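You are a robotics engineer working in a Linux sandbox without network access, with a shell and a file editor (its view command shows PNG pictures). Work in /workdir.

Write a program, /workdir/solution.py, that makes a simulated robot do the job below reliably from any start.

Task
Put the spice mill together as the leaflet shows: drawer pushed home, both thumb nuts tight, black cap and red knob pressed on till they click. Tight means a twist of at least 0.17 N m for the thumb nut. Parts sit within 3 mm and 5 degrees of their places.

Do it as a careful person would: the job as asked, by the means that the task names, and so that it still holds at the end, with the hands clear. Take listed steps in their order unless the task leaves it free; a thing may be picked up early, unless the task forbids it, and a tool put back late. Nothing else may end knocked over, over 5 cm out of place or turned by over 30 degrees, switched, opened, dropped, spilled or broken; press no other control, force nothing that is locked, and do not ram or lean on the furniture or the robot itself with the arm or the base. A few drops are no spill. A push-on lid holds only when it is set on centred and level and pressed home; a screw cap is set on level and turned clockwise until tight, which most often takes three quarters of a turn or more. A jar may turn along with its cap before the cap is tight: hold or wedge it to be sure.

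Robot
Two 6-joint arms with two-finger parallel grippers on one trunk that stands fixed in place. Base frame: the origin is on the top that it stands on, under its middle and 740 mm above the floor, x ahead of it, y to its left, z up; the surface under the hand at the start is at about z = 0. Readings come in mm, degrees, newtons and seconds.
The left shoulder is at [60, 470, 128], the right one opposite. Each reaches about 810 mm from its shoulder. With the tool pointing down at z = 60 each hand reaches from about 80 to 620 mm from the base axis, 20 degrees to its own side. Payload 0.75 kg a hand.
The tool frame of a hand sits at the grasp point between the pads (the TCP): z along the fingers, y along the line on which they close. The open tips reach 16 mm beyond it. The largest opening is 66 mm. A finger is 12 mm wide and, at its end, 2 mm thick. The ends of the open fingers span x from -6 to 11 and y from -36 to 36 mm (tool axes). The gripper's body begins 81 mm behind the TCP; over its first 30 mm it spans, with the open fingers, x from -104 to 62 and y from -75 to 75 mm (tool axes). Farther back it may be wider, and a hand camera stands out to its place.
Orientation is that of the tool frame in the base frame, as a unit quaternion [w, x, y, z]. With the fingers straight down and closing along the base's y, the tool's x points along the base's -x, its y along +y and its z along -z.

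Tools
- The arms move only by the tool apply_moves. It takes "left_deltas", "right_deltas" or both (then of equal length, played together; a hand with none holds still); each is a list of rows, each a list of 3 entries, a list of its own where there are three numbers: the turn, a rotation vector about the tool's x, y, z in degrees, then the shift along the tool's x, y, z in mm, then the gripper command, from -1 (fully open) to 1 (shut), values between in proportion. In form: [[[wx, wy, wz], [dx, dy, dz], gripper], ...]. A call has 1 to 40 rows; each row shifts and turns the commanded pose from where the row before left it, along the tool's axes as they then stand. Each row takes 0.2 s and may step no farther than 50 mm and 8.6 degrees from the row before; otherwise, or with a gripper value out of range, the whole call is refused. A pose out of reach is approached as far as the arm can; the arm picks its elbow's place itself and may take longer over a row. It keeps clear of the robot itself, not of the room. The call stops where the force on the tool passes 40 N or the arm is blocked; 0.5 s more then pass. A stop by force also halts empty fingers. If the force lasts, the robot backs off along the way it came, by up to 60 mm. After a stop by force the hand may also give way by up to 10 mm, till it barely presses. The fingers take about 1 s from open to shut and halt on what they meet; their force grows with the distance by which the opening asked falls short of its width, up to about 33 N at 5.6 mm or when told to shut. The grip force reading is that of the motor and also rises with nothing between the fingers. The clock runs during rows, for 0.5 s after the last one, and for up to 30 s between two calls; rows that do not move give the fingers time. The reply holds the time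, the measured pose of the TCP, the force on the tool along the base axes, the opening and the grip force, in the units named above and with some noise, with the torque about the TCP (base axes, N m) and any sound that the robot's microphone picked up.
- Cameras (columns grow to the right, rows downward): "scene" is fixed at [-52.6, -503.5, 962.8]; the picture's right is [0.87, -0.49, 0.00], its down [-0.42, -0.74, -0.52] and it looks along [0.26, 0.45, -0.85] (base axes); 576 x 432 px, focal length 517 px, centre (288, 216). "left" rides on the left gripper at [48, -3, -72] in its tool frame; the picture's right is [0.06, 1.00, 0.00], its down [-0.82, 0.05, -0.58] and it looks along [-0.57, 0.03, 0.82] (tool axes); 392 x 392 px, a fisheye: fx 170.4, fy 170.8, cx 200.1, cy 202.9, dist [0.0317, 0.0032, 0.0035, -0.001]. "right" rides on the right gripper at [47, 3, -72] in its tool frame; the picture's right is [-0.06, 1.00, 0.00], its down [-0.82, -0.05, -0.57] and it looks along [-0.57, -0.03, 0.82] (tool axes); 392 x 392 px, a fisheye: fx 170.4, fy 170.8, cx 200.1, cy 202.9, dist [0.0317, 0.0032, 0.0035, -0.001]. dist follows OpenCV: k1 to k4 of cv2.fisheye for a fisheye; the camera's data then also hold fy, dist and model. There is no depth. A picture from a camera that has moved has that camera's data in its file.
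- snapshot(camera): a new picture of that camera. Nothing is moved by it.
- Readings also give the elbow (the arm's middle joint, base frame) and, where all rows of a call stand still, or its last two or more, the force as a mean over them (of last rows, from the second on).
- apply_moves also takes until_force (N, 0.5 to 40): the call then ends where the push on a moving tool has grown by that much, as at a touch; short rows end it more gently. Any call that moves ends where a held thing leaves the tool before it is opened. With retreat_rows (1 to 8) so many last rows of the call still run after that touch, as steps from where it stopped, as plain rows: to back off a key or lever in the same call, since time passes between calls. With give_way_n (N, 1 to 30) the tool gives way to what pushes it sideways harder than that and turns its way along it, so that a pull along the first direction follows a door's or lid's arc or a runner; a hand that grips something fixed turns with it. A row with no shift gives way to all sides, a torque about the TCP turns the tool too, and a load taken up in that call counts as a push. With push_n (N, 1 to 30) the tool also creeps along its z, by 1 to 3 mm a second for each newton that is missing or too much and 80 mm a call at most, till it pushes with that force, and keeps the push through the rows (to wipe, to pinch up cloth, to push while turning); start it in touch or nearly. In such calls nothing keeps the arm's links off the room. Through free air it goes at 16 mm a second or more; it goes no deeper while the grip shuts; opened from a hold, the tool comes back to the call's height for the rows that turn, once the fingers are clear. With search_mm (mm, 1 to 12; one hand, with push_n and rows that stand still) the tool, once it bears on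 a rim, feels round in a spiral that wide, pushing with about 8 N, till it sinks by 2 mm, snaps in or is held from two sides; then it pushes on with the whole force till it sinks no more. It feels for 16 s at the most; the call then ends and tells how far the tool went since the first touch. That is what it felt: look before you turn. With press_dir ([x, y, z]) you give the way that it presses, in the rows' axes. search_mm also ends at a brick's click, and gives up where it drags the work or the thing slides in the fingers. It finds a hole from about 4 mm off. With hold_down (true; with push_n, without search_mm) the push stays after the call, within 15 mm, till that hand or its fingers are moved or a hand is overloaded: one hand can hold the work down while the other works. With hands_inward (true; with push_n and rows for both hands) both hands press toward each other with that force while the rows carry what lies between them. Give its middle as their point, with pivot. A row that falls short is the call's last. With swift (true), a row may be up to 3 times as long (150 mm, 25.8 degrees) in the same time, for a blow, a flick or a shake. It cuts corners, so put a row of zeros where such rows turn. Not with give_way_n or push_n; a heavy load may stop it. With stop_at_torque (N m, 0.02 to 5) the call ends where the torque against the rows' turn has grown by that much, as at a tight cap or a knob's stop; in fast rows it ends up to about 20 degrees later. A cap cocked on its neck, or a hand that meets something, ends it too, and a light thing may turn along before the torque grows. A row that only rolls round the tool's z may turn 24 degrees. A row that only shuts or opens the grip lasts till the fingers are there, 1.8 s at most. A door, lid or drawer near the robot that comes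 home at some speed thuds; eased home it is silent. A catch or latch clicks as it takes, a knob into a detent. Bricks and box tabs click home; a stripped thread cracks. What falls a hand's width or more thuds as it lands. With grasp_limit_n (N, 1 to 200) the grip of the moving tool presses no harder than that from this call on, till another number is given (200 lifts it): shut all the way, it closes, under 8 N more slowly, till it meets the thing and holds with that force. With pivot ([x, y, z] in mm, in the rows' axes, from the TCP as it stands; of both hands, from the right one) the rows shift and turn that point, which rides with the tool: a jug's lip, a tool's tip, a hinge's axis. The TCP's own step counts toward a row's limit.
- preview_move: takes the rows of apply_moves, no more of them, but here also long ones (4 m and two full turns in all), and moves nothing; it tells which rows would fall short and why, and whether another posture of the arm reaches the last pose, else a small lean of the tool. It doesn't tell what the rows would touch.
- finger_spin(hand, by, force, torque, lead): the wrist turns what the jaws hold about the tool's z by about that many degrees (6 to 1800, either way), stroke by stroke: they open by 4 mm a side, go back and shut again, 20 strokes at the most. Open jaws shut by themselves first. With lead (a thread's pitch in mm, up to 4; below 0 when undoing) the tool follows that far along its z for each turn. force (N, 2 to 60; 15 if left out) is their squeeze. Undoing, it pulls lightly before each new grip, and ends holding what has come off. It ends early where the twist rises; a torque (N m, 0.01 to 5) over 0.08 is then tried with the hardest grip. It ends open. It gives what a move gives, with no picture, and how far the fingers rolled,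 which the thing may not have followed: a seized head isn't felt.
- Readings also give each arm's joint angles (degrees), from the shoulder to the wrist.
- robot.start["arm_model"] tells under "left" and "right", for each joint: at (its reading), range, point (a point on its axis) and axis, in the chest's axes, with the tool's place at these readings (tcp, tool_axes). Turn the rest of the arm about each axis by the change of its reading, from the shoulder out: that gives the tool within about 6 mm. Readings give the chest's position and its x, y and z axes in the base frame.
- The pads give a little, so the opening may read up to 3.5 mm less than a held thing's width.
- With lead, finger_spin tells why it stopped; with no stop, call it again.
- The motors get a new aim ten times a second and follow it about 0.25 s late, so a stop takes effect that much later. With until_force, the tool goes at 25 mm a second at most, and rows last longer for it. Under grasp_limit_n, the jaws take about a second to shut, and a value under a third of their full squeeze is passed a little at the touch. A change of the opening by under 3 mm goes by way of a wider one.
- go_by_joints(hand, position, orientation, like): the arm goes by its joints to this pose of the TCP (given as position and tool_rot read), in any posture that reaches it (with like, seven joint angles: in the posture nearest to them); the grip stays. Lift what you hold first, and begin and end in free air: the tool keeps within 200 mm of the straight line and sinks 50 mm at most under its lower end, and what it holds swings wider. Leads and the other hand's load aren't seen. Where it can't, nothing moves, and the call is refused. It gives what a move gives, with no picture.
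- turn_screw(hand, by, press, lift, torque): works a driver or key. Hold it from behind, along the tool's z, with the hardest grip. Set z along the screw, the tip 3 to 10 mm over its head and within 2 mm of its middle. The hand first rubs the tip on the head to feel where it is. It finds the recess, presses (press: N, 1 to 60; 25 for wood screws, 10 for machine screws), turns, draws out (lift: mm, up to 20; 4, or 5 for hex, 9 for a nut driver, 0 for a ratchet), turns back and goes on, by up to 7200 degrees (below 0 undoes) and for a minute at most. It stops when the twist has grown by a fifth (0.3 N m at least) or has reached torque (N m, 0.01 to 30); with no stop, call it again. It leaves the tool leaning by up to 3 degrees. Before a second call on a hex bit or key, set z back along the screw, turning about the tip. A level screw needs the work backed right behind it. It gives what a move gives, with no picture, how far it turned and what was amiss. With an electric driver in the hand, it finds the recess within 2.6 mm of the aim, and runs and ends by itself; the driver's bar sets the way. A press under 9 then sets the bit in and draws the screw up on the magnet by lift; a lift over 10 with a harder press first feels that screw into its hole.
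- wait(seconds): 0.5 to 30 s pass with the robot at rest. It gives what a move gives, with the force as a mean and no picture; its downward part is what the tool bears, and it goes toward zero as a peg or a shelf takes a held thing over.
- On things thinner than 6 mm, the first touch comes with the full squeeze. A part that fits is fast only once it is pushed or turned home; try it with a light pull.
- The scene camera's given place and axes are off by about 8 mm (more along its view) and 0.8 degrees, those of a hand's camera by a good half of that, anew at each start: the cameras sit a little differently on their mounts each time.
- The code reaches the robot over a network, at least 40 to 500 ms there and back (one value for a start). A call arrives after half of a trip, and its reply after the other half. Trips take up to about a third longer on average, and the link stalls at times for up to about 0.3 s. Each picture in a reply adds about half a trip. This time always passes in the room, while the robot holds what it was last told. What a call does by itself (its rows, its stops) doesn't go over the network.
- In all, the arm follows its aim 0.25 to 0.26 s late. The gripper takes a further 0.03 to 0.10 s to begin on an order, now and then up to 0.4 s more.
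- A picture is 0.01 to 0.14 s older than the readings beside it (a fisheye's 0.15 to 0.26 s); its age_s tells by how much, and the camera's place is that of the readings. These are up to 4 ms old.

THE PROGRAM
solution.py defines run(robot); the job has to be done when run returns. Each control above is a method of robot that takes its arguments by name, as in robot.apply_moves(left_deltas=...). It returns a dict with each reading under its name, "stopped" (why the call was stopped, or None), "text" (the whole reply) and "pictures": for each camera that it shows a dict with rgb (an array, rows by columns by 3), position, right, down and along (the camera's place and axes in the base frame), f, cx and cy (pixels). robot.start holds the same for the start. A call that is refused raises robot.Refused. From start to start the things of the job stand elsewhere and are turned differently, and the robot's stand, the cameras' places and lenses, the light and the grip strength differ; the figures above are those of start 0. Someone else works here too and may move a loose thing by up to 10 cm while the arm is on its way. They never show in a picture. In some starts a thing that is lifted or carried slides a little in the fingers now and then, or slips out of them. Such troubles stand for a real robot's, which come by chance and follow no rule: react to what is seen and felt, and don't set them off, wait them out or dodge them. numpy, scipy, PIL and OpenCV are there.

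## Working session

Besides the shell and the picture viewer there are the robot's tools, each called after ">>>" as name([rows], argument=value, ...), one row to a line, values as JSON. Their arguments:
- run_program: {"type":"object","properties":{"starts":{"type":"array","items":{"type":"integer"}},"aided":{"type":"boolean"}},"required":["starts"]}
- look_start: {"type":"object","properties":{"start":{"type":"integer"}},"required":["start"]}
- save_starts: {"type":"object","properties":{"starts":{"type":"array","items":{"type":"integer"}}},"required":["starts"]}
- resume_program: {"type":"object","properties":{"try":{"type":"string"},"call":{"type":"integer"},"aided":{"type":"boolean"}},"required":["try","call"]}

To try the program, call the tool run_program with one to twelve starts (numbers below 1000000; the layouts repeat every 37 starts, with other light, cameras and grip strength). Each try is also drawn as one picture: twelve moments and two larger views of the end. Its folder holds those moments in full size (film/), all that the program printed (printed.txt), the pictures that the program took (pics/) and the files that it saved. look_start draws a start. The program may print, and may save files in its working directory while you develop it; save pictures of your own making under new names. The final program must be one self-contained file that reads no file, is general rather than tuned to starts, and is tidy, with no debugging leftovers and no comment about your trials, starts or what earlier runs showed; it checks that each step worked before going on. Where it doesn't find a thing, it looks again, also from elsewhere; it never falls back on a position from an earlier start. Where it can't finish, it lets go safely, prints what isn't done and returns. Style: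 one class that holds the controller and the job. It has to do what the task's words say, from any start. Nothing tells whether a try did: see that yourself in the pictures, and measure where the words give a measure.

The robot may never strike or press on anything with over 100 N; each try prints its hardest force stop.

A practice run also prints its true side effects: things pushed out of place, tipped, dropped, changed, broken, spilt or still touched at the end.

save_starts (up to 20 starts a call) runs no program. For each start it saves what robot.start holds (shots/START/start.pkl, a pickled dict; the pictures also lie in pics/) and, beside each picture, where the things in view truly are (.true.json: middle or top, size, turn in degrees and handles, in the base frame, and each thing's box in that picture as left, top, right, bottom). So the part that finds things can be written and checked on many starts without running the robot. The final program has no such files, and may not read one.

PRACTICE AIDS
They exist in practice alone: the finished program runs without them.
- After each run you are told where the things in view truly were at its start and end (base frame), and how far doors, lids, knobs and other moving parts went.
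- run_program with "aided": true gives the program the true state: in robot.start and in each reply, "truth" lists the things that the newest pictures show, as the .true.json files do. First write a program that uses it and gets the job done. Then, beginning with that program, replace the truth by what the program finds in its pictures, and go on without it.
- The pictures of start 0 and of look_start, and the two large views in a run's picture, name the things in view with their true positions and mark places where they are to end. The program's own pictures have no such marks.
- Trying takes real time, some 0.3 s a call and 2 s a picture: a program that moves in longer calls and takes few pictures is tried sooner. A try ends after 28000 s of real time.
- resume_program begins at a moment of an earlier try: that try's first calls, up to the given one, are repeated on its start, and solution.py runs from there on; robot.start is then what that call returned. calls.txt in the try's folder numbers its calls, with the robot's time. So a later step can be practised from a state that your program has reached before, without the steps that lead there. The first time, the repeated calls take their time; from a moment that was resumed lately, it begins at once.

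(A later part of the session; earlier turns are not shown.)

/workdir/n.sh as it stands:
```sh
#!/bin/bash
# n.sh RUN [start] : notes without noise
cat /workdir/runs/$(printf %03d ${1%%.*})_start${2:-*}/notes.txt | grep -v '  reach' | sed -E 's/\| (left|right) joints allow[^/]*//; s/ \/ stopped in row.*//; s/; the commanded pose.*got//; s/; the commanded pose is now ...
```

```bash
cd /workdir && cat src/g_move.py; cat off.py; cat sh.py | head -60
```

```text
# ---------------------------------------------------------------- the controller

TAKE_UP = np.array([0.8, 1.2, 0.9, 0.7, 0.7, 0.6])
RUN_UP = 14.0
GROUND_STEP = 3.0
GROUND = np.stack(np.meshgrid(np.arange(-50, 620, GROUND_STEP), np.arange(-560, 570, GROUND_STEP),
                              [0.0], indexing='ij'), -1)[:, :, 0]
APPROACH = 45.0
LEANS = (0, 10, 20, 30, 40, -10, -20, -30)
STEEP_LEANS = LEANS + (45, 50, -40, -45, -50)
DRAWER_ENTRY, DRAWER_LEFT_OUT = 94.5, 49.0
DOWN_AND_IN = np.array([0, 0.6, -0.8])
NUT_GAP, NUT_DOWN = 32.0, 2.8
STROKE, THREAD_TURN = 120.0, 2160.0
ATTEMPTS = 11
PARK = (290, 480, 270, 0, 0)
SURVEY = ((310, 430, 0, 0), (440, 420, 0, 0), (430, 260, -15, 5), (310, 250, -20, 0),
          (190, 270, -70, 0), (210, 80, -75, 10), (400, 110, 0, 10), (340, 130, -45, 30))


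class Trouble(Exception):
    """A step did not work out; its message says why."""


class MillAssembler:
    """Drives both arms, keeps track of the things on the table and builds the mill."""

    def __init__(self, robot):
        self.robot = robot
        self.clicked = self.mill_lost = False
        self.whim = 0.0
        self.arms = [self.new_arm('left', 1), self.new_arm('right', -1)]
        self.fixtures = {'unsurveyed': Record(form=UNSURVEYED, place=pose())}
        self.parts = part_list()
        self.views = []
        self.random = np.random.default_rng(0)

    def new_arm(self, name, side):
        start = self.robot.start
        arm = Record(name=name, side=side, shoulder=np.array([60.0, 470.0 * side, 128.0]),
                     mirror=np.array([-side, 1, 1, -side, 1, -side]), offsets=np.zeros(6),
                     base=pose(), grip=-1.0, holding=None, sense=np.ones(6), reluctance=0.0)
        self.read(arm, start)
        arm.aim = arm.q + self.sag(arm.q)
        picture = start['pictures'][name]
        axes = Rotation.from_matrix(np.array([picture[k] for k in ('right', 'down', 'along')]).T)
        arm.mount = (inv(arm_chain(arm.shoulder, arm.q)[2])
                     @ pose(picture['position'], axes.as_matrix()))
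        return arm

    def part(self, form):
        return next(part for part in self.parts if part.form is form)

    def free_arms(self):
        return [arm for arm in self.arms if arm.holding is None]

    # ------------------------------------------------------------ readings and kinematics

    def read(self, arm, reply):
        arm.q = np.delete(reply[arm.name + '_joint angles'], 2) * arm.mirror
        w, x, y, z = reply[arm.name + '_tool_rot']
        tool = pose(reply[arm.name + '_position'], Rotation.from_quat([x, y, z, w]).as_matrix())
        q = solve_arm(arm.shoulder, tool)
        if q is not None and np.abs(q - arm.q).max() < 1:
            arm.q = (arm.q + q) / 2
        arm.width = reply[arm.name + '_width']
        arm.force = np.array(reply[arm.name + '_wrist_force'])
        self.clicked |= any(word in str(reply.get('heard')) for word in ('snap', 'click'))
        part = arm.holding
        if part is not None and arm.grip == 1 and arm.width < max(part.width - 8, 2):
            part.place, part.lost, part.holder = self.tool_at(arm) @ part.held, True, None
            arm.aim, arm.holding = arm.q, None
            raise Trouble('the %s slipped out of the fingers' % part.name)

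    @staticmethod
    def sag(q):
        """How far the joints' aims lie from the joints when they bear the arm's weight."""
        elbow, wrist, tool = arm_chain(np.zeros(3), q)
        elbow, wrist, tip = (np.hypot(p[..., 0], p[..., 1]) for p in (elbow, wrist, tool[..., 3]))
        weight = 0.6 * wrist + 0.4 * tip
        return np.stack([0 * tip, 0.2 - 0.003 * weight, -0.15 - 0.0009 * (weight - elbow), 0 * tip,
                         -0.002 * (tip - wrist), 0 * tip], -1)

    @staticmethod
    def friction(sag):
        """How far an aim has to lead a joint before it slides; that grows with its load."""
        return np.array([0.16, 0.2, 0.12, 0.18, 0.2, 0.08]) + np.abs(sag) * (0, 0.5, 0.65, 0, 0, 0)

    @staticmethod
    def tool_at(arm, q=None):
        """Where the tool truly is, as far as the calibration knows."""
        return arm.base @ arm_chain(arm.shoulder, (arm.q if q is None else q) + arm.offsets)[2]

    @staticmethod
    def joints_for(arm, tool, spare=0.0):
        """Joint readings that put the tool there, or None; spare keeps off the limits."""
        q = solve_arm(arm.shoulder, inv(arm.base) @ tool)
        if q is None:
            return None
        q = q - arm.offsets
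        return q if np.all((q > JOINT_LOW + spare) & (q < JOINT_HIGH - spare)) else None

    # ------------------------------------------------------------ keeping clear

    def obstacles(self, arm, but=()):
        things = list(self.fixtures.values()) + self.parts
        found = [(thing.form, thing.place) for thing in things
                 if thing.place is not None and not any(thing is other for other in but)]
        return found + [(POLE, pose()), (ARM_BASE, shift(*arm.shoulder[:2]))]

    def clearance(self, arm, q, width, but=(), load=None):
        """For each row of joints, the least gap between the arm with its load and the room."""
        elbow, wrist, tool = arm_chain(arm.shoulder, q + arm.offsets)
        balls = hand_balls(width)
        if load is not None:
            balls = np.vstack([balls, np.c_[load, np.zeros(len(load))]])
        forearm = np.stack([wrist + (elbow - wrist) * k for k in (0.2, 0.4, 0.6)], 1)
        centres = apply(arm.base, np.concatenate([apply(tool, balls[:, :3]), forearm], 1))
        radii = np.r_[balls[:, 3], 40, 40, 40]
        gaps = np.minimum(centres[..., 2] - radii, 40)
        for form, place in self.obstacles(arm, but):
            near = norm(centres - apply(place, form.middle), axis=-1) - radii < form.reach + 40
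            if near.any():
                gap = -depth_in_shape(form, apply(inv(place), centres[near]))
                gaps[near] = np.minimum(gaps[near], gap - radii[np.nonzero(near)[1]])
        return gaps.min(1)

    def route(self, arm, goal):
        """Joint waypoints to the goal that keep well clear of everything, or None."""
        part = arm.holding
        load = None if part is None else apply(part.held, part.form.points[::4])
        ends = np.array([arm.q, goal])
        end_tips = self.tool_at(arm, ends)[:, :3, 3]
        end_gaps = self.clearance(arm, ends, arm.width, [part], load)

        def clear(way, room):
            path = self.in_steps(way, 2.0)
            tips = self.tool_at(arm, path)[:, None, :3, 3]
            away = norm((tips - end_tips) * (1, 1, 0.2), axis=2)
            need = end_gaps - 33 / room + room / 110 * away
            gaps = self.clearance(arm, path, arm.width, [part], load)
            return np.all(gaps >= np.minimum(need.min(1), room))

        for room in (22, 9):
            if clear(ends, room):
                return [goal]
            outs, ins = ([way for way in self.ways_out(arm, q) if clear(way, room)] for q in ends)
            ways = [out + back[::-1] for out in outs for back in ins]
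            ways.sort(key=lambda way: norm(np.diff(way, axis=0)[:, :3], axis=1).sum())
            for way in ways[:250] + ways[250::1 + len(ways) // 250]:
                if clear(way, room):
                    return way[1:]
        return None

    def ways_out(self, arm, q):
        """Ways up and aside from a posture, as joint waypoints."""
        tool = self.tool_at(arm, q)
        out = (tool[:3, 3] - arm.shoulder) * (1, 1, 0)
        inward = 360 * unit(out) - out
        offsets = [pull * inward + rise * Z
                   for pull in (0, 0.4, 0.9) for rise in (40, 90, 150, 220)]
        offsets += [rot(Z * yaw) @ way for yaw in range(0, 360, 45)
                    for way in ((70, 0, 5), (70, 0, 60), (110, 0, 170))]
        yield [q]
        for offset in offsets:
            way = [self.joints_for(arm, shift(*offset * k) @ tool) for k in (0.25, 0.6, 1)]
            if not any(point is None for point in way):
                yield [q] + way
        for first in (q, self.joints_for(arm, tool @ shift(z=-35))):
            for lift in (10, 20, 35) if first is not None else ():
                yield [q, first, first - lift * np.eye(6)[1]]

    @staticmethod
    def in_steps(way, most):
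        legs = [np.linspace(a, b, 2 + int(np.abs(b - a).max() / most))[1:]
                for a, b in zip(way, way[1:])]
        return np.vstack([way[0]] + legs)

    # ------------------------------------------------------------ moving

    def send(self, arm, steps, **options):
        """Plays steps of the commanded pose; a number among them sets the fingers' opening."""
        rows = []
        for step in steps:
            if np.isscalar(step):
                arm.grip, step = float(np.clip(1 - step / 33, -1, 1)), pose()
            rows.append([rotvec(step).tolist(), step[:3, 3].tolist(), arm.grip])
        for first in range(0, len(rows), 40):
            reply = self.robot.apply_moves(**{arm.name + '_deltas': rows[first:first + 40]},
                                           **options)
            self.read(arm, reply)
            if reply['stopped']:
                break
        return reply

    def steps_along(self, arm, way, stride):
        """Steps that take the joints along these waypoints, aiming ahead of their friction."""
        path = self.in_steps(way, 1.0)
        sags = self.sag(path)
        lag, aims = arm.aim - path[0] - sags[0], [arm.aim]
        for q, move, sag in zip(path[1:], np.diff(path, axis=0), sags[1:]):
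            taken_up = np.sign(move) * np.maximum(self.friction(sag), np.sign(move) * lag)
            lag = lag + (taken_up - lag) * np.minimum(1, np.abs(move) / 0.08)
            aims.append(q + sag + lag)
        aims = self.in_steps(aims, 0.5)
        poses = arm_chain(arm.shoulder, aims)[2]
        steps = inv(poses[:-1]) @ poses[1:]
        cost = np.cumsum(np.r_[0, np.maximum(norm(steps[:, :3, 3], axis=1) / stride,
                                             norm(rotvec(steps), axis=1) / 8.0) + 1e-9])
        marks = np.linspace(0, cost[-1], int(np.ceil(cost[-1])) + 1)
        poses = arm_chain(arm.shoulder, np.array([np.interp(marks, cost, a) for a in aims.T]).T)[2]
        arm.aim = aims[-1]
        return list(inv(poses[:-1]) @ poses[1:])

    def follow(self, arm, way, stride, **options):
        """Goes along joint waypoints; a joint that slid then has its aim one friction ahead."""
        way = [arm.q] + list(way)
        path = self.in_steps(way, 1.0)
        reply = self.send(arm, self.steps_along(arm, way, stride) + [pose()], **options)
        sag, before = self.sag(arm.q), path[max(0, len(path) - 8)]
        friction, sense = self.friction(sag), np.sign(path[-1] - before)
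        lead = np.where((arm.q - before) * sense > 0.12, sense * friction,
                        np.clip(arm.aim - arm.q - sag, -friction, friction))
        arm.aim = arm.q if reply['stopped'] else arm.q + sag + lead
        return reply

    def relax(self, arm):
        """Puts the aim where it just bears the arm's weight, so that nothing springs back."""
        arm.aim = arm.q + self.sag(arm.q)
        tool = arm_chain(arm.shoulder, arm.aim)[2]
        x, y, z, w = Rotation.from_matrix(tool[:3, :3]).as_quat().tolist()
        with suppress(self.robot.Refused):
            self.read(arm, self.robot.go_by_joints(
                hand=arm.name, position=tool[:3, 3].tolist(), orientation=[w, x, y, z],
                like=np.insert(arm.aim * arm.mirror, 2, 0).tolist()))

    def travel(self, arm, tool):
        goal = self.joints_for(arm, tool)
        way = None if goal is None else self.route(arm, goal)
        if way is None:
            raise Trouble('no clear way for the %s hand' % arm.name)
        if self.follow(arm, way, 44 if arm.holding is None else 28)['stopped']:
            raise Trouble('the %s hand met something on its way' % arm.name)

    def line_to(self, arm, tool):
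        here = self.tool_at(arm)
        count = 1 + int(norm((tool - here)[:3, 3]) / 8 + norm(rotvec(inv(here) @ tool)) / 4)
        way = [self.joints_for(arm, between(here, tool, (k + 1) / count)) for k in range(count)]
        if any(q is None for q in way):
            raise Trouble('the %s hand cannot reach there' % arm.name)
        return way

    def glide(self, arm, tool, stride=20.0, **options):
        return self.follow(arm, self.line_to(arm, tool), stride, **options)

    def reach(self, arm, tool, onward, within=0.7, point=(0, 0, 10)):
        """Comes to a pose with every joint turning the way it will when the hand goes onward.

        That takes up the joints' friction and play alike each time.
        """
        way = self.line_to(arm, shift(*-RUN_UP * onward) @ tool)
        goal = self.line_to(arm, tool)[-1]
        run = goal - way[-1]
        arm.sense = np.where(np.abs(run) > 0.25, np.sign(run), arm.sense)
        way[-1] = goal - arm.sense * np.maximum(np.abs(run), TAKE_UP)
        for tries_left in (2, 1, 0):
            if self.follow(arm, way, 25)['stopped']:
                raise Trouble('the %s hand met something' % arm.name)
            way = way[-1:]
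            if tries_left and np.any((goal - arm.q) * arm.sense < 0.25 * TAKE_UP):
                continue
            self.follow(arm, [0.45 * arm.q + 0.55 * goal], 8)
            self.go_on(arm, tool, 8)
            miss = apply(self.tool_at(arm), point) - apply(tool, point)
            self.note('   reach', miss)
            if norm(miss - 0.7 * (miss @ onward) * onward) < within:
                break

    def go_on(self, arm, tool, stride=5.0, **options):
        """Goes on from where reach ended, without turning a joint back by a little."""
        way = np.array(self.line_to(arm, tool))
        back = (way[-1] - arm.q) * arm.sense
        held = (back < 0) & (back > -0.15)
        way[:, held] = arm.q[held]
        return self.follow(arm, way, stride, **options)

    def close_in(self, arm, tool):
        """Brings the open fingers the last bit of their way, and lets the arm rest there."""
        for limit in (35, 15, 15):
            self.go_on(arm, tool, until_force=limit)
            short = (inv(self.tool_at(arm)) @ tool)[:3, 3]
            self.note('close_in', short)
            if not 1.5 < short[2] < 8:
                break
        if short[2] > 3.5:
            raise Trouble('the fingers came down on something')
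        self.relax(arm)

    def lift(self, arm, height=30):
        """Takes the hand straight up, else back along the fingers, else up from the shoulder."""
        way, here = [arm.q - height / 6 * np.eye(6)[1]], self.tool_at(arm)
        for tool in (here @ shift(z=-height), shift(z=height) @ here):
            with suppress(Trouble):
                way = self.line_to(arm, tool)
        self.follow(arm, way, 10)

    def stand(self, arm, x, y, z, yaw, lean):
        """Goes to a pose that is given for the left hand, mirrored for the right one."""
        self.travel(arm, pose((x, y * arm.side, z), hand_rotation(yaw * arm.side, lean)))

    def park(self, arm):
        x, y, z = PARK[:3]
        if norm(self.tool_at(arm)[:3, 3] - (x, y * arm.side, z)) > 40:
            self.stand(arm, *PARK)

    def take_turn(self, arm):
        """Gets the other arm out of this one's way."""
        self.park(self.arms[arm is self.arms[0]])

    def set_opening(self, arm, width, **options):
        if abs(arm.grip - 1 + width / 33) > 0.01 or options:
            self.send(arm, [width], **options)

    def look(self, arm):
        """A view from the hand's camera, with the fingers masked."""
        view = prepare(self.robot.snapshot(camera=arm.name)['pictures'][arm.name])
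        view.arm, view.q, view.width, view.sightings = arm, arm.q, arm.width, {}
        view.camera = self.tool_at(arm) @ arm.mount
        mask_fingers(view, arm.mount, arm.width)
        return view
"""offline replay helpers"""
import glob,pickle,sys,time,json
from mont import mont,load
src=''.join(open(f).read() for f in sorted(glob.glob('/workdir/src/[a-w]_*.py')))
open('/tmp/_all.py','w').write(src); exec(compile(src,'/tmp/_all.py','exec'))
np.set_printoptions(precision=2,suppress=True,linewidth=200)
class Replay:
    def __init__(s,d): s.start=d['start']; s.d=d
    def snapshot(s,camera): return {'pictures':{camera:s.l['pic']}}
def view_of(m,l):
    arm=m.arms[l['cam']=='right']; m.read(arm,l['read']); m.robot.l=l; v=m.look(arm); v.l=l; v.tag=l['tag']; return v
def offline(run):
    d=load(run); m=MillAssembler(Replay(d)); m.d=d
    for arm in m.arms:
        vs=[]
        for p,w in [(d['start']['pictures'][arm.name],d['start'][arm.name+'_width'])]+[(l['pic'],l['read'][arm.name+'_width']) for l in d['log'] if l['cam']==arm.name and l['tag']=='fing']:
            v=prepare(p); v.width=w; vs.append(v)
        arm.mount,sc=find_mount(vs,arm.mount)
    m.views=[view_of(m,l) for l in d['log'] if l['tag']=='survey']
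    T={}
    for t in d['start']['truth']+[t for l in d['log'] if l['tag']=='survey' for t in l['truth'] or []]: T[t['name'],round(t['centre'][0]/30) if t['name']=='thumb nut' else 0,round(t['centre'][1]/30) if t['name']=='thumb nut' else 0]=t
    m.truth=list(T.values()); return m
def true_place(m,name):
    t=[t for t in m.truth if t['name']==name][0]; P=pose([*t['centre'][:2],0],rot(Z*t['yaw']))
    return P@shift(0,27.5) if 'body' in name else P
def draw(view,shapes,sc=4,crop=None,pad=8,size=None):
    pts=[project(view.lens,apply(pl,visible_edges(view,f,pl,[(a,b) for a,b in shapes if b is not pl])[0])) for f,pl in shapes]
    if crop is None:
        a=np.vstack(pts) if sum(map(len,pts)) else np.array([[0,0],[391,391.]]); lo=np.maximum(a.min(0)-pad,0).astype(int); hi=np.minimum(a.max(0)+pad,view.rgb.shape[1::-1]).astype(int); crop=(*lo,*hi)
    if size: sc=size/max(crop[2]-crop[0],crop[3]-crop[1])
    im=(view.rgb[crop[1]:crop[3],crop[0]:crop[2],::-1]**.8*255).astype(np.uint8); im=cv2.resize(im,None,fx=sc,fy=sc,interpolation=cv2.INTER_CUBIC)
    for k,p in enumerate(pts):
        for u in (p-crop[:2]+0.5)*sc-0.5: cv2.circle(im,(int(u[0]*16),int(u[1]*16)),12,[(0,255,0),(255,255,0),(255,0,255),(0,255,255)][k%4],-1,cv2.LINE_AA,4)
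    return im
STARTS=(2,5,9,10,13,15,19,23,25,26,27,32)
FIX={'mill':MILL,'works board':WORKS_BOARD,'crank board':CRANK_BOARD,'leaflet':LEAFLET}
def calibrated(s):
    m=offline(f'9.{s}'); arms,fx=pickle.load(open(f'/tmp/cal{s}.pkl','rb'))
    for a,(o,b,g,mt) in zip(m.arms,arms): a.offsets,a.base,a.grey,a.mount=o,b,g,mt
    m.fixtures={n:Record(name=n,form=FIX[n],place=p) for n,p in fx.items()}
    for v in m.views: v.camera=m.tool_at(v.arm,v.q)@v.arm.mount
    return m
KINDS=['mill drawer','ring burr','burr spindle','copper hopper','mill bridge','thumb nut','spacer collar','mill crank','crank knob','spindle cap']
exec(open('/workdir/src/x_log.py').read().replace("open('notes.txt','w')","None"))
def restored(run,name,logrun=None):
    d=load(logrun or int(run[:3])); m=Dev.restore(Replay(d),run,name); m.d=d; return m
def logged_view(m,i):
    l=m.d['log'][i]; arm=m.arms[l['cam']=='right']; m.read(arm,l['read']); m.robot.l=l; v=m.look(arm); v.l=l; return v
"""sh.py RUN idxs [size] [cols] [crop] : logged pictures with the fitted outlines"""
from off import *
d=load(sys.argv[1]); idx=eval(sys.argv[2]); size=int(sys.argv[3]) if sys.argv[3:] else 500; cols=int(sys.argv[4]) if sys.argv[4:] else 3
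crop=eval(sys.argv[5]) if sys.argv[5:] else (60,50,340,330); ims=[]
for i in idx:
    l=d['log'][i]; v=prepare(l['pic'])
    sh=[(globals()[k],p) for k,p in l.get('shapes',[]) if norm(p[:3,3])<330 and p[2,3]>0] if not sys.argv[6:] else []
    im=draw(v,sh,crop=crop,size=size); cv2.putText(im,f"{i} {l['tag']}",(3,14),0,.5,(0,255,255)); ims.append(im)
mont(ims,cols)
```

```bash
cd /workdir && cat src/x_log.py; ./n.sh 48 141 | sed -n '/bridge/,$p' | cut -c1-220 | head -90
```

```text
import time,pickle,os,glob,copy
np.set_printoptions(precision=2,suppress=True,linewidth=200)
class Logger:
    def __init__(s,robot):
        s.r=robot; s.start=robot.start; s.Refused=robot.Refused; s.calls=[]; s.log=[]; s.last=robot.start; s.tag=''; s.notes=[]; s.truth=robot.start.get('truth'); s.base=0; s.f=open('notes.txt','w')
    def __getattr__(s,name):
        def call(**kw):
            t=time.time(); r=getattr(s.r,name)(**kw)
            lean={k:v for k,v in r.items() if k not in('pictures','truth')}
            s.calls.append((name,kw,lean,time.time()-t,s.tag))
            if name=='snapshot':
                s.log.append(dict(cam=kw['camera'],tag=s.tag,pic=r['pictures'][kw['camera']],truth=r.get('truth'),read={k:v for k,v in s.last.items() if k not in('pictures','truth')},call=len(s.calls)))
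                s.truth=r.get('truth')
            elif 't' in r:
                s.last=r
                opts={k:v for k,v in kw.items() if 'deltas' not in k and name!='go_by_joints'}
                if r.get('stopped') or set(opts)-{'grasp_limit_n'} or any(w in r['text'].lower() for w in('sound','heard','click','thud')):
                    s.say('   call',s.base+len(s.calls),name,opts,'STOP',r.get('stopped'),'|',' / '.join(l for l in r['text'].split('\n') if not l.startswith(('left_','right_','chest','t:'))))
            return r
        return call
    def say(s,*a): print(*a,file=s.f,flush=True)
    def save(s): pickle.dump(dict(log=s.log,calls=s.calls,start=dict(s.start),notes=s.notes,base=s.base),open('log.pkl','wb'))
TRUE={'drawer':'mill drawer','ring burr':'ring burr','spindle':'burr spindle','hopper':'copper hopper','bridge':'mill bridge','thumb nut':'thumb nut','spacer':'spacer collar','crank':'mill crank','red knob':'crank knob','black cap':'spindle cap'}
FORMS={k:v for k,v in globals().items() if isinstance(v,Record) and hasattr(v,'solids')}
class P(pickle.Pickler):
    def persistent_id(s,o):
        if isinstance(o,Logger): return 'robot'
        if isinstance(o,Record):
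            for k,v in FORMS.items():
                if v is o: return k
class U(pickle.Unpickler):
    def persistent_load(s,k): return s.robot if k=='robot' else FORMS[k]
def rel_truth(truth,name):
    if not truth: return ''
    mill=[t for t in truth if 'body' in t['name']]
    if not mill: return ''
    M=pose([*mill[0]['centre'][:2],0],rot(Z*mill[0]['yaw']))@shift(0,27.5)
    return ' '.join(f"true{apply(inv(M),t['centre']).round(1)} y{wrap(t['yaw']-mill[0]['yaw']):.0f} t{t['tilt']}" for t in truth if t['name']==TRUE[name] and norm(apply(inv(M),t['centre'])[:2])<170)
def off_truth(truth,part):
    ts=[t for t in truth or [] if t['name']==TRUE[part.name]]
    if not ts: return ''
    c=apply(part.place,part.form.middle); t=min(ts,key=lambda t:norm(c-t['centre']))
    return f" err{(c-t['centre']).round()} T{t['tilt']}"+(f" y{wrap(heading(part.place[:3,0])-t['yaw'],part.period):.0f}" if part.period else '')
class Dev(MillAssembler):
    def note(s,what,value,part=None,place=None):
        if place is not None:
            kept,part.place=part.place,place; s.note(what,value,part); part.place=kept; return
        if what=='TROUBLE':
            s.troubles=getattr(s,'troubles',0)+1
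            import sys,traceback
            if not isinstance(sys.exc_info()[1],Trouble): s.robot.say('TROUBLE-BUG',traceback.format_exc()[-700:])
            if s.troubles>9: s.robot.say('TROUBLE',value); raise RuntimeError('too many troubles')
        mb=__import__('resource').getrusage(0).ru_maxrss//1024
        if mb>getattr(s,'mb',500)+60: s.mb=mb; s.robot.say('MEMORY',mb,what)
        lg=s.robot; f=lambda v: ' '.join(map(f,v)) if isinstance(v,tuple) else ('%.2f'%v if isinstance(v,float) else str(v))
        o=f'{lg.base+len(lg.calls)} p{len(lg.log)-1} {lg.last["t"]:.0f}s {part.name if part else ""} {what} {f(value)}'
        if part is not None:
            if part.place is not None and not part.seated: o+=f' @{apply(part.place,part.form.middle).round(1)} t{tilt_of(part.place):.1f}'+off_truth(lg.truth,part)
            elif part.held is not None and part.place is None: o+=f' held{apply(part.held,part.grip).round(1)} ax{np.degrees(part.held[:2,2]).round(1)} '+rel_truth(lg.truth,part.name)
            else: o+=' '+rel_truth(lg.truth,part.name)
        lg.say(o)
        if lg.log:
            arm=s.arms[lg.log[-1]['cam']=='right']
            if lg.log[-1]['call']==len(lg.calls):
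                cam=s.tool_at(arm)@arm.mount; key=lambda form:[k for k,v in FORMS.items() if v is form][0]
                lg.log[-1]['shapes']=[(key(t.form),inv(cam)@t.place) for t in s.parts+[s.fixtures['mill']] if t.place is not None]+([(key(arm.holding.form),inv(arm.mount)@arm.holding.held)] if arm.holding else [])
                lg.log[-1].update(mount=arm.mount,camera=cam,tag=what)
    def checkpoint(s,name):
        views,s.views=s.views,[]
        with open(f'ck_{name}.pkl','wb') as f: P(f).dump((vars(s),s.robot.base+len(s.robot.calls)))
        s.views=views; s.robot.say('CHECKPOINT',name,s.robot.base+len(s.robot.calls))
    @classmethod
    def restore(cls,lg,run,name):
        with open(glob.glob(f'/workdir/runs/{run}/ck_{name}.pkl')[0],'rb') as f: u=U(f); u.robot=lg; d,lg.base=u.load()
        m=cls.__new__(cls); vars(m).update(d)
        for p,q in zip(m.parts,part_list()): vars(p).update({k:v for k,v in vars(q).items() if k not in('place','held','seated','move','lost','done','seat','holder')})
        m.whim=0.0; m.troubles=0
        for a in m.arms: a.reluctance=0.0
        return m
    def true_parts(s,truth):
        for name,tn in TRUE.items():
            ts=[t for t in truth if t['name']==tn]
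            for part,t in zip([p for p in s.parts if p.name==name],ts):
                part.place=pose(t['centre'],rot(Z*t['yaw']))@shift(*-part.form.middle)
    def install(s,part):
        s.robot.say('=====',part.name); super().install(part); s.checkpoint(str([p is part for p in s.parts].index(True)+1))
    def prepare_table(s):
        if not s.parts[0].place is None: return
        super().prepare_table(); s.checkpoint('0')
def guarded(f):
    def run(robot):
        import traceback
        lg=Logger(robot); t0=time.time()
        try: f(lg)
        except Exception: lg.say(traceback.format_exc()[-900:]); print('CRASH')
        finally: lg.say('END t',lg.last['t'],'cpu',round(time.process_time()),'real',round(time.time()-t0),'in calls',round(sum(c[3] for c in lg.calls)),'MB',__import__('resource').getrusage(0).ru_maxrss//1024); lg.save()
    return run
52 p22 120s bridge first 0.66 @[359.2 353.6 28.4] t3.4 err[ 9. 2. -1.] T0 y-0
54 p23 126s bridge second 0.60 @[359.3 353.6 27.7] t2.9 err[ 9. 2. -1.] T0 y-0
56 p24 129s drawer first 0.63 @[284.3 286.8 35.5] t0.8 err[ 9. -0. 0.] T0 y-0
58 p25 135s drawer second 0.60 @[284.4 287. 35.7] t0.4 err[9. 0. 1.] T0 y-0
60 p26 138s spindle first 0.20 @[424.6 244.6 75.1] t2.8 err[10. 3. 8.] T0 y18
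62 p27 145s spindle second 0.19 @[425.1 243.7 70. ] t2.0 err[10. 2. 3.] T0 y25
64 p28 150s thumb nut first 0.37 @[189.5 57.8 3.7] t9.9 err[11. 1. -3.] T0
66 p29 156s thumb nut second 0.33 @[189.1 56.9 5.4] t5.4 err[10. -0. -2.] T0
69 p30 165s thumb nut first 0.57 @[488.2 -54.7 7.3] t1.1 err[11. 1. 0.] T0
71 p31 168s thumb nut second 0.59 @[487.9 -55. 7.5] t0.5 err[11. 1. 1.] T0
73 p32 172s red knob first 0.22 @[404.4 -98.6 18.8] t1.4 err[10. -1. 1.] T0
75 p33 177s red knob second 0.23 @[404.6 -98.7 18. ] t0.2 err[11. -1. 0.] T0
77 p34 181s spacer first 0.54 @[ 266. -118.8 8.8] t20.4 err[ 7. 0. -0.] T0
79 p35 187s spacer second 0.51 @[ 269.2 -119.3 10. ] t1.6 err[10. -0. 1.] T0
81 p36 191s crank first 0.39 @[ 471.4 -165.2 16.9] t15.7 err[11. -1. 1.] T15 y1
83 p37 196s crank second 0.33 @[ 471.2 -165.1 17.2] t13.9 err[11. -1. 1.] T15 y-0
85 p38 200s black cap first 0.45 @[ 216.5 -322.3 10. ] t1.3 err[12. -1. 2.] T0
87 p39 206s black cap second 0.35 @[ 216.5 -321.9 10.5] t1.5 err[13. -1. 3.] T0
CHECKPOINT 0 87
===== drawer
87 p39 206s plan 0.76 left True 10.00
90 p40 216s drawer check 0.35 @[284.4 286.7 35.4] t0.9 err[ 9. -0. 0.] T0 y-0
94 p41 221s drawer check 0.32 @[284.2 287. 35.3] t0.8 err[ 9. -0. 0.] T0 y-0
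95 p41 224s close_in [-0.27 -0.81 -0.19]
97 p42 225s drawer check 0.29 @[284.3 287. 35.3] t1.0 err[ 9. -0. 0.] T0 y-0
98 p42 228s drawer shut 55.20 @[284.3 287. 35.3] t1.0 err[ 9. -0. 0.] T0 y-0
100 p43 229s drawer held 0.32 held[3.4 0.2 9. ] ax[-10.3 -0.1] 
102 p44 234s drawer measure 0.41 0.36 [ 2.17 -11.47 32.68] [0.63 0.15 1.19] held[ 3.5 -0. 9. ] ax[-10.3 -0.1] true[ 1.9 -120.7 68. ] y1 t1
106 p45 240s drawer measure 0.36 0.45 [ 1.31 -0.19 -0.28] [ 0.23 -0.18 0.2 ] held[ 3.5 -0. 8.8] ax[-10.1 -0. ] true[ 0.2 -110.2 34. ] y0 t1
110 p46 246s drawer measure 0.35 0.44 [-0.27 0.11 0.5 ] [-0.08 -0.19 0.25] held[ 3.5 -0. 8.8] ax[-10.2 0.1] true[ -0.6 -109.6 35. ] y0 t2
112 p47 249s drawer measure 0.37 0.45 [ 0.63 -0.8 0.46] [-0.46 0.05 -0.37] held[3.8 0.1 8.5] ax[-10.7 0.1] true[ 0.9 -94.1 34. ] y0 t1
114 p48 252s drawer measure 0.35 0.46 [ 0.27 -2.79 0.26] [-0.76 -0.36 -0.72] held[3.9 0.1 8.6] ax[-11.4 0.2] true[ 0.6 -68. 34. ] y-1 t1
118 p49 257s drawer inspect 0.31 [0.05 2.33 1.32 5.62 0.29 0.24] true[ 0.3 -66.6 33. ] y0 t0
118 p49 257s stance 0.41 left [ 0. 0.17 -0.98] [-0. -0.98 -0.17]
132 p50 284s pushed [ 4.51 -0.8 -1.85] [ 3.6 -13. -0.4]
137 p51 290s drawer inspect 0.26 [ 0.4 1.19 -0.31 -0.71 0.16 -0.36] true[ 1.1 -16.4 33. ] y-1 t0
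CHECKPOINT 1 137
===== ring burr
137 p51 290s plan 1.57 left True -10.00
140 p52 297s ring burr check 0.27 @[246.1 460.7 11. ] t3.6 err[ 8. 1. -2.] T0 y-0
144 p53 302s ring burr check 0.28 @[246.6 460.2 11.9] t4.4 err[ 9. 0. -1.] T0 y0
145 p53 304s close_in [ 0.29 0.41 -0.03]
147 p54 306s ring burr check 0.26 @[246.3 460.6 12.4] t4.4 err[ 8. 1. -1.] T0 y-0
148 p54 308s ring burr shut 37.60 @[246.3 460.6 12.4] t4.4 err[ 8. 1. -1.] T0 y-0
150 p55 310s ring burr held 0.36 held[4.1 0.3 9.2] ax[11.7 0.9] 
152 p56 316s ring burr measure 0.30 0.34 [-0.34 -0.78 66.79] [-0.03 0.24 0.23] held[4.2 0.4 8.7] ax[11.4 1. ] true[ 1.4 1.1 146. ] y-180 t4
156 p57 322s ring burr measure 0.29 0.36 [-0.31 0.55 0.2 ] [0.1 0.62 0.13] held[4.4 0.4 8.3] ax[10.9 1.2] true[ 0.3 -0.6 132. ] y-180 t4
163 p58 333s ring burr measure 0.26 0.31 [-0.49 0.22 -0.79] [ 0.25 0.21 -0.3 ] held[4.3 0.4 8.2] ax[10.8 1.3] true[ 0.3 -0.6 95. ] y-180 t4
 call 164 {'until_force': np.float64(9.446425964545014)} STOP r5: FORCE
165 p59 336s ring burr measure 0.30 0.35 [-1.02 0.41 5.62] [ 0.55 0.13 -0.17] held[ 5.7 -0. 7.2] ax[10.6 1.2] true[ 0.3 -0.6 84. ] y179 t4
 call 166 {'push_n': 8, 'search_mm': 3} STOP r2: it sank and bears again, or is held from two sides / the left tool went since the first touch: [-0.6, -0.5, -2.1]
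168 p60 344s ring burr measure 0.32 0.34 [-1.15 0.68 2.24] [0.37 0.46 0.43] held[4.6 0. 5.1] ax[11.3 1.1] true[ 0.3 -0.6 80. ] y-180 t0
172 p61 349s ring burr inspect 0.32 [ 0.62 0.05 3.59 0.83 1.81 -0.54] true[ 0.8 0.3 80. ] y179 t0
CHECKPOINT 2 172
===== spindle
172 p61 349s plan 0.22 left True -0.00
175 p62 356s spindle check 0.20 @[424.7 243. 73. ] t0.0 err[10. 1. 6.] T0 y-0
179 p63 362s spindle check 0.18 @[426.3 243. 73. ] t0.1 err[11. 1. 6.] T0 y-1
183 p64 367s spindle check 0.17 @[426. 242.8 73. ] t0.1 err[11. 1. 6.] T0 y-3
184 p64 370s close_in [ 0.88 0.29 -0.94]
186 p65 371s spindle check 0.21 @[426. 243.1 73. ] t0.2 err[11. 1. 6.] T0 y-3
187 p65 373s spindle shut 7.20 @[426. 243.1 73. ] t0.2 err[11. 1. 6.] T0 y-3
190 p66 382s spindle measure 0.24 0.33 [-0.7 3.12 40.04] [ 0.45 -0.16 0.08] held[ 4. -0. 18.5] ax[0.1 0.1] true[ 0.8 0.3 160. ] y-177 t1
197 p67 391s spindle measure 0.24 0.33 [-0.46 -0.54 -0. ] [-0.75 -0.29 0.31] held[ 4. -0. 18.5] ax[0.1 0.1] true[ -0.6 3.6 159. ] y-177 t1
204 p68 400s spindle measure 0.24 0.32 [-0.43 -0.28 0.18] [-0.41 -0.08 0.05] held[ 4. -0. 18.5] ax[0.1 0.1] true[ -0.6 3.6 159. ] y-177 t2
206 p69 404s spindle measure 0.25 0.31 [-0.15 0.62 1.83] [ 0.24 -0.76 -0.67] held[ 4. -0. 18.9] ax[0.1 0.1] true[ -0.3 2.2 121. ] y-177 t3
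210 p70 409s spindle inspect 0.14 [ 0.22 -0.18 2.81 0.23 1.74 4.34] true[ 0.8 0.3 117. ] y-177 t1
CHECKPOINT 3 210
===== hopper
210 p70 409s plan 0.61 left True 0.00
213 p71 416s hopper check 0.35 @[477.3 453.2 21.5] t1.2 err[ 9. 1. -1.] T0
217 p72 422s hopper check 0.35 @[477.2 452.9 23. ] t0.7 err[9. 1. 0.] T0
218 p72 424s close_in [ 0.1 -0.47 0.29]
220 p73 425s hopper check 0.38 @[477.8 452.9 23. ] t0.6 err[10. 1. 0.] T0
221 p73 428s hopper shut 55.60 @[477.8 452.9 23. ] t0.6 err[10. 1. 0.] T0
223 p74 430s hopper held 0.53 held[ 3.4 -0. 9.9] ax[-0. 0.1] 
225 p75 438s hopper measure 0.40 0.27 [ 2.41 -2.27 109.84] [-0.41 1.38 0.45] held[3.4 0.1 9.9] ax[-0.2 0.5] true[ -3.7 4.3 212. ] y32 t2
229 p76 443s hopper measure 0.40 0.27 [-0.46 -0.14 0.71] [ 0.05 -0.56 -0.18] held[3.4 0.1 9.9] ax[-0.2 0.7] true[ -0.6 3.6 203. ] y31 t2
233 p77 449s hopper measure 0.32 0.20 [-0.94 0.36 -3.74] [-1.28 1.53 0.81] held[ 3.2 0.2 10. ] ax[-0.2 0.5] true[ 0.5 1.6 117. ] y31 t1
241 p78 460s hopper measure 0.36 0.20 [0.31 0.94 3.96] [ 0.23 -0.9 -0.21] held[3.3 0.2 9.9] ax[-0.5 0.6] true[ 0.5 1.6 121. ] y30 t3
248 p79 470s hopper measure 0.33 0.20 [-0.61 0.36 -1.53] [-0.15 0.31 -0.13] held[3.3 0.2 9.7] ax[-0.6 0.4] true[ -0.3 2.2 116. ] y31 t2
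250 p80 473s hopper measure 0.32 0.19 [-1.03 1.39 2.06] [0.29 0.24 0.22] held[3.3 0.2 9.6] ax[-0.7 0.4] true[ 1.4 1.1 105. ] y31 t3
254 p81 478s hopper inspect 0.28 [ 0.88 -1.13 1.07 0.41 0.65 0.01] true[ 1.4 1.1 104. ] y30 t0
CHECKPOINT 4 254
===== bridge
254 p81 478s plan 0.84 left True 0.00
257 p82 490s bridge check 0.56 @[359.7 352.5 27.8] t2.9 err[10. 1. -1.] T0 y-0
261 p83 495s bridge check 0.57 @[359.6 352.6 28.2] t2.9 err[10. 1. -1.] T0 y-0
262 p83 497s close_in [-0.15 -0.65 0.75]
264 p84 499s bridge check 0.53 @[359.2 352.7 28.2] t2.8 err[ 9. 1. -1.] T0 y-0
```

```bash
cd /workdir && cat src/j_plan.py; cat ed.py; cat n.sh t.sh mk.sh
```

```text
    # ------------------------------------------------------------ choosing a grasp

    def posture_costs(self, arm, tools, backs, width, but=(), room=0.2):
        """How awkward and how tight each pose of the tool is, with the way back from it."""
        costs, rows, joints = np.full(len(tools), np.inf), [], []
        for row in np.flatnonzero(tools[:, 2, 2] < -0.6):
            near = self.joints_for(arm, tools[row], 3.0)
            far = None if near is None else self.joints_for(arm, backs[row], 3.0)
            if far is not None and np.abs(far - near).max() < 60:
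                rows.append(row)
                joints.append([near, (2 * near + far) / 3, far])
        if rows:
            q = np.array(joints)
            gaps = self.clearance(arm, q.reshape(-1, 6), width, but).reshape(-1, 3).min(1)
            awkward = (np.maximum(q[..., 2] - 135, 0) / 12 + np.maximum(q[..., 4] - 108, 0) / 8
                       + np.maximum(25 - q[..., 4], 0) / 8 + np.maximum(48 - q[..., 2], 0) / 10
                       + np.maximum(np.abs(q[..., 5]) - 140, 0) / 20) ** 2
            tight = 0.5 * np.maximum(3.5 - gaps, 0) ** 2 + 0.05 * np.maximum(12 - gaps, 0)
            costs[rows] = np.where(gaps > room, awkward.max(1) + tight, np.inf)
        lean = np.degrees(np.arccos(np.clip(-tools[:, 2, 2], -1, 1)))
        return (costs + (lean / 25) ** 2 + arm.reluctance
                + self.whim * self.random.random(len(costs)))

    def grasps(self, part, place, leans):
        """Poses of the tool in the part's frame, raised where the tips would touch the floor."""
        tools = np.array([place @ pose(part.grip, part.frame @ hand_rotation(yaw, lean))
                          for lean in leans for yaw in part.yaws]) @ shift(-PAD_X, 0, -PAD_Z)
        half = opening_for(part) / 2
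        tips = apply(tools, [(x, y, TIP) for x in (-1.1, 8.5)
                             for y in (-half - 6, -half, half, half + 6)])
        gaps = (tips[..., 2] - self.floor_at(tips)).min(1)
        tools[:, 2, 3] += np.clip(2 - gaps, part.rise, 5.5).round()
        return inv(place) @ tools

    def pick_costs(self, arm, part, place, grasps):
        """Besides the posture: fingers askew, a part seen end on, and tips that foul it."""
        tools = place @ grasps
        kept, part.place = part.place, place
        costs = self.posture_costs(arm, tools, tools @ shift(z=-APPROACH), opening_for(part))
        part.place = kept
        least, most = END_ON.get(part.name, (0, 0))
        end_on = np.clip(grasps[:, 2, 0], least, most) - least
        tips = apply(grasps, [(x, side * (part.width / 2 + y), TIP) for x in (-1.1, 8.5)
                              for side in (-1, 1) for y in (2.5, 6, 10)])
        fouling = depth_in_shape(part.form, tips.reshape(-1, 3)).reshape(len(tips), -1).max(1)
        return costs + (tools[:, 2, 1] / 0.25) ** 2 + 20 * end_on + 2 * np.clip(fouling + 2, 0, 2)

    def put_costs(self, arm, part, goals, entries, grasps, room=0.2):
        """For each goal of the part and each grasp; entries are where the part comes from."""
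        tools, backs = ((np.array(a)[:, None] @ grasps).reshape(-1, 4, 4) for a in (goals, entries))
        _, first, index = np.unique(np.round(tools.reshape(-1, 16) + 0.00123, 2), axis=0,
                                    return_index=True, return_inverse=True)
        costs = self.posture_costs(arm, tools[first], backs[first], part.width + 7, [part], room)
        return costs[index].reshape(len(goals), -1)

    def seat_of(self, part):
        return self.fixtures['mill'].place @ part.seat

    def seat_goals(self, part):
        """The ways that the part may sit on the mill, and where each one is entered."""
        seat = self.seat_of(part)
        if part.form is DRAWER:
            return [seat @ shift(y=-DRAWER_LEFT_OUT)], [seat @ shift(0, -DRAWER_ENTRY, 6)]
        goals = [seat @ turn(Z * yaw) for yaw in range(0, 360, part.period or 15)]
        return goals, [goal @ shift(z=part.stops[0] + 20) for goal in goals]

    def best_move(self, part, goals, entries, later=None):
        """The cheapest arm, grasp and goal for taking the part to one of the goals;
        for goals on the table, later is what each one costs afterwards."""
        best, leans = Record(cost=np.inf), STEEP_LEANS if tilt_of(part.place) > 35 else LEANS
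        grasps = self.grasps(part, part.place, leans)
        if later is not None:
            grasps = np.vstack([grasps, self.grasps(part, goals[0], leans)])
        for arm in self.arms:
            picks = self.pick_costs(arm, part, part.place, grasps)
            rows = np.flatnonzero(picks < picks.min() + 12)
            if len(rows):
                costs = self.put_costs(arm, part, goals, entries, grasps[rows]) + picks[rows]
                side_on = 20 * np.maximum(-grasps[rows, 2, 0] - 0.5, 0)
                costs = costs + (side_on if later is None else later[:, None])
                goal, grasp = np.unravel_index(costs.argmin(), costs.shape)
                if costs.min() < best.cost:
                    best = Record(cost=costs.min(), arm=arm, grasp=grasps[rows[grasp]],
                                  goal=goals[goal], final=False)
        return best

    def free_places(self, part, rotations, most):
        """Places on the table or the crank board where the part, so turned, has room."""
        form, mill = part.form, self.fixtures['mill'].place
        spots = GROUND[60:165:11, 70:305:11].reshape(-1, 3)
        spots = spots[(self.floor_at(spots) < 11) & ~self.off_limits(spots + 30 * X)]
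        if part.form is not DRAWER and not self.part(DRAWER).seated:
            spots = spots[norm(spots - apply(mill, -150 * Y), axis=1) > 70 + form.reach]
        things = [thing for thing in list(self.fixtures.values()) + self.parts
                  if thing is not part and thing.place is not None]
        points = np.vstack([apply(thing.place, thing.form.points) for thing in things])
        taken = cKDTree(points[:, :2])
        outline = np.stack(np.meshgrid(*np.linspace(form.low, form.high, 5).T), -1).reshape(-1, 3)
        floors = self.floor_at(spots)[:, None] * Z
        places = np.vstack([pose(spots + floors) @ self.resting(form, 0 * Z, rotation)
                            for rotation in rotations])
        room = taken.query(apply(places, outline)[..., :2], distance_upper_bound=30)[0].min(1)
        worth = np.minimum(room, 30) + self.random.uniform(0, 12, len(room))
        return [places[k] for k in np.argsort(-worth) if room[k] > 12][:most]

    def fringe_costs(self, places):
        """Costs of places from which a part that tips or rolls would soon be out of reach."""
        spots = np.array(places)[:, :2, 3]
        inner = np.min([norm(spots - arm.shoulder[:2], axis=1) for arm in self.arms], axis=0)
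        return (np.maximum(260 - inner, 0) + np.maximum(200 - spots[:, 0], 0)) / 12

    def relay_move(self, part):
        """The best move to a free place from which the part can be taken to its seat."""
        period = part.period or 30
        places = self.free_places(part, [rot(Z * yaw) for yaw in range(0, period, 30)],
                                  200 if period == 360 else 25)
        if not places:
            return Record(cost=np.inf)
        later, grasps = np.full(len(places), np.inf), self.grasps(part, places[0], LEANS)
        for arm in self.arms:
            seats = self.put_costs(arm, part, *self.seat_goals(part), grasps).min(0)
            rows = np.argsort(seats)[:min(40, np.isfinite(seats).sum())]
            if len(rows):
                later = np.minimum(later, [
                    (self.pick_costs(arm, part, place, grasps[rows]) + seats[rows]).min()
                    for place in places])
        later += self.fringe_costs(places) / 4
        rows = np.argsort(later)[:100 if period == 360 else 12]
        goals = [places[row] @ turn(Z * yaw) for row in rows for yaw in range(0, 360, period)]
        move = self.best_move(part, goals, shift(z=40) @ np.array(goals),
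                              2 * np.repeat(later[rows], 360 // period))
        move.cost = move.cost / 2 + 3
        return move

    def aside_move(self, arm, part, grasp):
        """The best move to a free place with this grasp, leaving the part as upright as can be.

        A part that will not stand is laid down with its top toward the shoulder.
        """
        repose = SPINDLE_LYING if part.form is SPINDLE else 0
        if abs(grasp[2, 1]) > 0.7:
            slants = [rot(X * side) for side in (-45, -35, -25, 0, 25, 35, 45)]
        else:
            slants = [rot(Y * lean) for lean in range(-50, 51, 5)]
        rotations = np.array([hand_rotation(yaw, 0) @ slant @ grasp[:3, :3].T
                              for yaw in range(0, 360, 30) for slant in slants])
        odds = np.array([abs(tilt_of(rotation) - repose) for rotation in rotations])
        for band in range(0, 40, 11):
            chosen = rotations[np.abs(odds - odds.min() - band - 5) < 5.5]
            goals = np.array(self.free_places(part, chosen, 700) if len(chosen) else [])
            if len(goals):
                tilts = np.array([tilt_of(goal) for goal in goals])
                outward = (goals[:, :2, 2] * unit(goals[:, :2, 3] - arm.shoulder[:2])).sum(1)
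                costs = (self.put_costs(arm, part, goals, shift(z=40) @ goals, grasp[None])[:, 0]
                         + np.abs(tilts - repose) / 4 + 5 * (tilts > 25) * (1 + outward)
                         + self.fringe_costs(goals))
                if np.isfinite(costs.min()):
                    return Record(cost=costs.min(), arm=arm, grasp=grasp,
                                  goal=goals[costs.argmin()], final=False)
        return Record(cost=np.inf)

    def tumble_move(self, part):
        """A move that leaves a part more upright, or better placed, than it lies."""
        moves = [Record(cost=np.inf)]
        tilt = tilt_of(part.place[:3, :3] @ part.frame)
        for slant in range(45, -1, -9) if tilt > 45 else (0, 20, 40):
            grasps = self.grasps(part, part.place, (tilt - slant, slant - tilt))
            for arm in self.arms:
                picks = self.pick_costs(arm, part, part.place, grasps)
                for row in np.argsort(picks)[:min(2, np.isfinite(picks).sum())]:
                    moves.append(self.aside_move(arm, part, grasps[row]))
                    moves[-1].cost += picks[row]
            if sum(move.cost < 60 for move in moves) > 2:
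                break
        return min(moves, key=lambda move: move.cost)

    def plan(self, part):
        """The part's next move: to its seat, or to a place from which that goes better."""
        vars(part).update(part.usual_hold)
        move = self.best_move(part, *self.seat_goals(part))
        move.final = True
        if move.cost > 4.5 + self.whim and part.form is not SPINDLE:
            move = min(move, self.relay_move(part), key=lambda move: move.cost)
        for way in [part.usual_hold] + other_holds(part):
            if np.isinf(move.cost):
                vars(part).update(way)
                move = self.tumble_move(part)
        if np.isinf(move.cost):
            part.lost = True
            raise Trouble('no hand gets a hold of the %s' % part.name)
        self.note('plan', (move.cost, move.arm.name, move.final, np.degrees(np.arcsin(-move.grasp[2, 0]))))
        return move

    def share_out_nuts(self):
        """Gives each thumb nut the stud that it gets to best."""
        nuts = [part for part in self.parts if part.form is NUT]
        costs = []
        for _ in range(2):
            nuts[0].seat, nuts[1].seat = nuts[1].seat, nuts[0].seat
            moves = [self.best_move(nut, *self.seat_goals(nut)) for nut in nuts]
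            costs.append(sum(min(move.cost, 8) for move in moves))
        if costs[0] < costs[1]:
            nuts[0].seat, nuts[1].seat = nuts[1].seat, nuts[0].seat
"""rep(file, old, new): exact single replacement in src/"""
def rep(f,a,b):
    import glob
    p=glob.glob(f'/workdir/src/{f}*.py')[0]; s=open(p).read()
    assert s.count(a)==1,(f,s.count(a),a[:60]); open(p,'w').write(s.replace(a,b))
def cut(f,a,b,new):
    """replaces from the start of a up to the start of b (None: the end)"""
    import glob
    p=glob.glob(f'/workdir/src/{f}*.py')[0]; s=open(p).read()
    assert s.count(a)==1,(f,s.count(a),a); i=s.index(a); j=len(s) if b is None else s.index(b,i+1); open(p,'w').write(s[:i]+new+s[j:])
#!/bin/bash
# n.sh RUN [start] : notes without noise
cat /workdir/runs/$(printf %03d ${1%%.*})_start${2:-*}/notes.txt | grep -v '  reach' | sed -E 's/\| (left|right) joints allow[^/]*//; s/ \/ stopped in row.*//; s/; the commanded pose.*got//; s/; the commanded pose is now the measured one//; s/the force on the tool changed by as much as was asked/FORCE/; s/STOP None//; s/apply_moves //; s/, .press_dir.: \[[^]]*\]//; s/stopped in row ([0-9]+) \((left|right) hand\)/r\1/; s/  +/ /g' | grep -vE "^ call [0-9]+ \{[^}]*\} *$" | cut -c1-${W:-210}
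#!/bin/bash
# t.sh RUN : troubles, hard stops and nut stops of each start
for d in runs/$(printf %03d $1)_start*; do s=${d##*start}; echo "--- $s $(grep -o 'END t [0-9]*' $d/notes.txt) MB$(grep END $d/notes.txt | sed 's/.*MB//') searches $(grep -c search_mm $d/notes.txt) hard strokes $(awk '/===== /{if(n)printf "%d/%d ",k,n; n=k=0} /stroke 48/{n++; if(/True/)k++}' $d/notes.txt)"; W=130 ./n.sh $1 $s | grep -E "TROUBLE|passed its limit|thud|crack|Traceback|MEMORY"; done
#!/bin/bash
# mk.sh TAIL... : concatenates the final pieces and the given dev pieces
cd /workdir/src; cat [a-w]_*.py "$@" > ../solution.py; python3 -m py_compile ../solution.py
```

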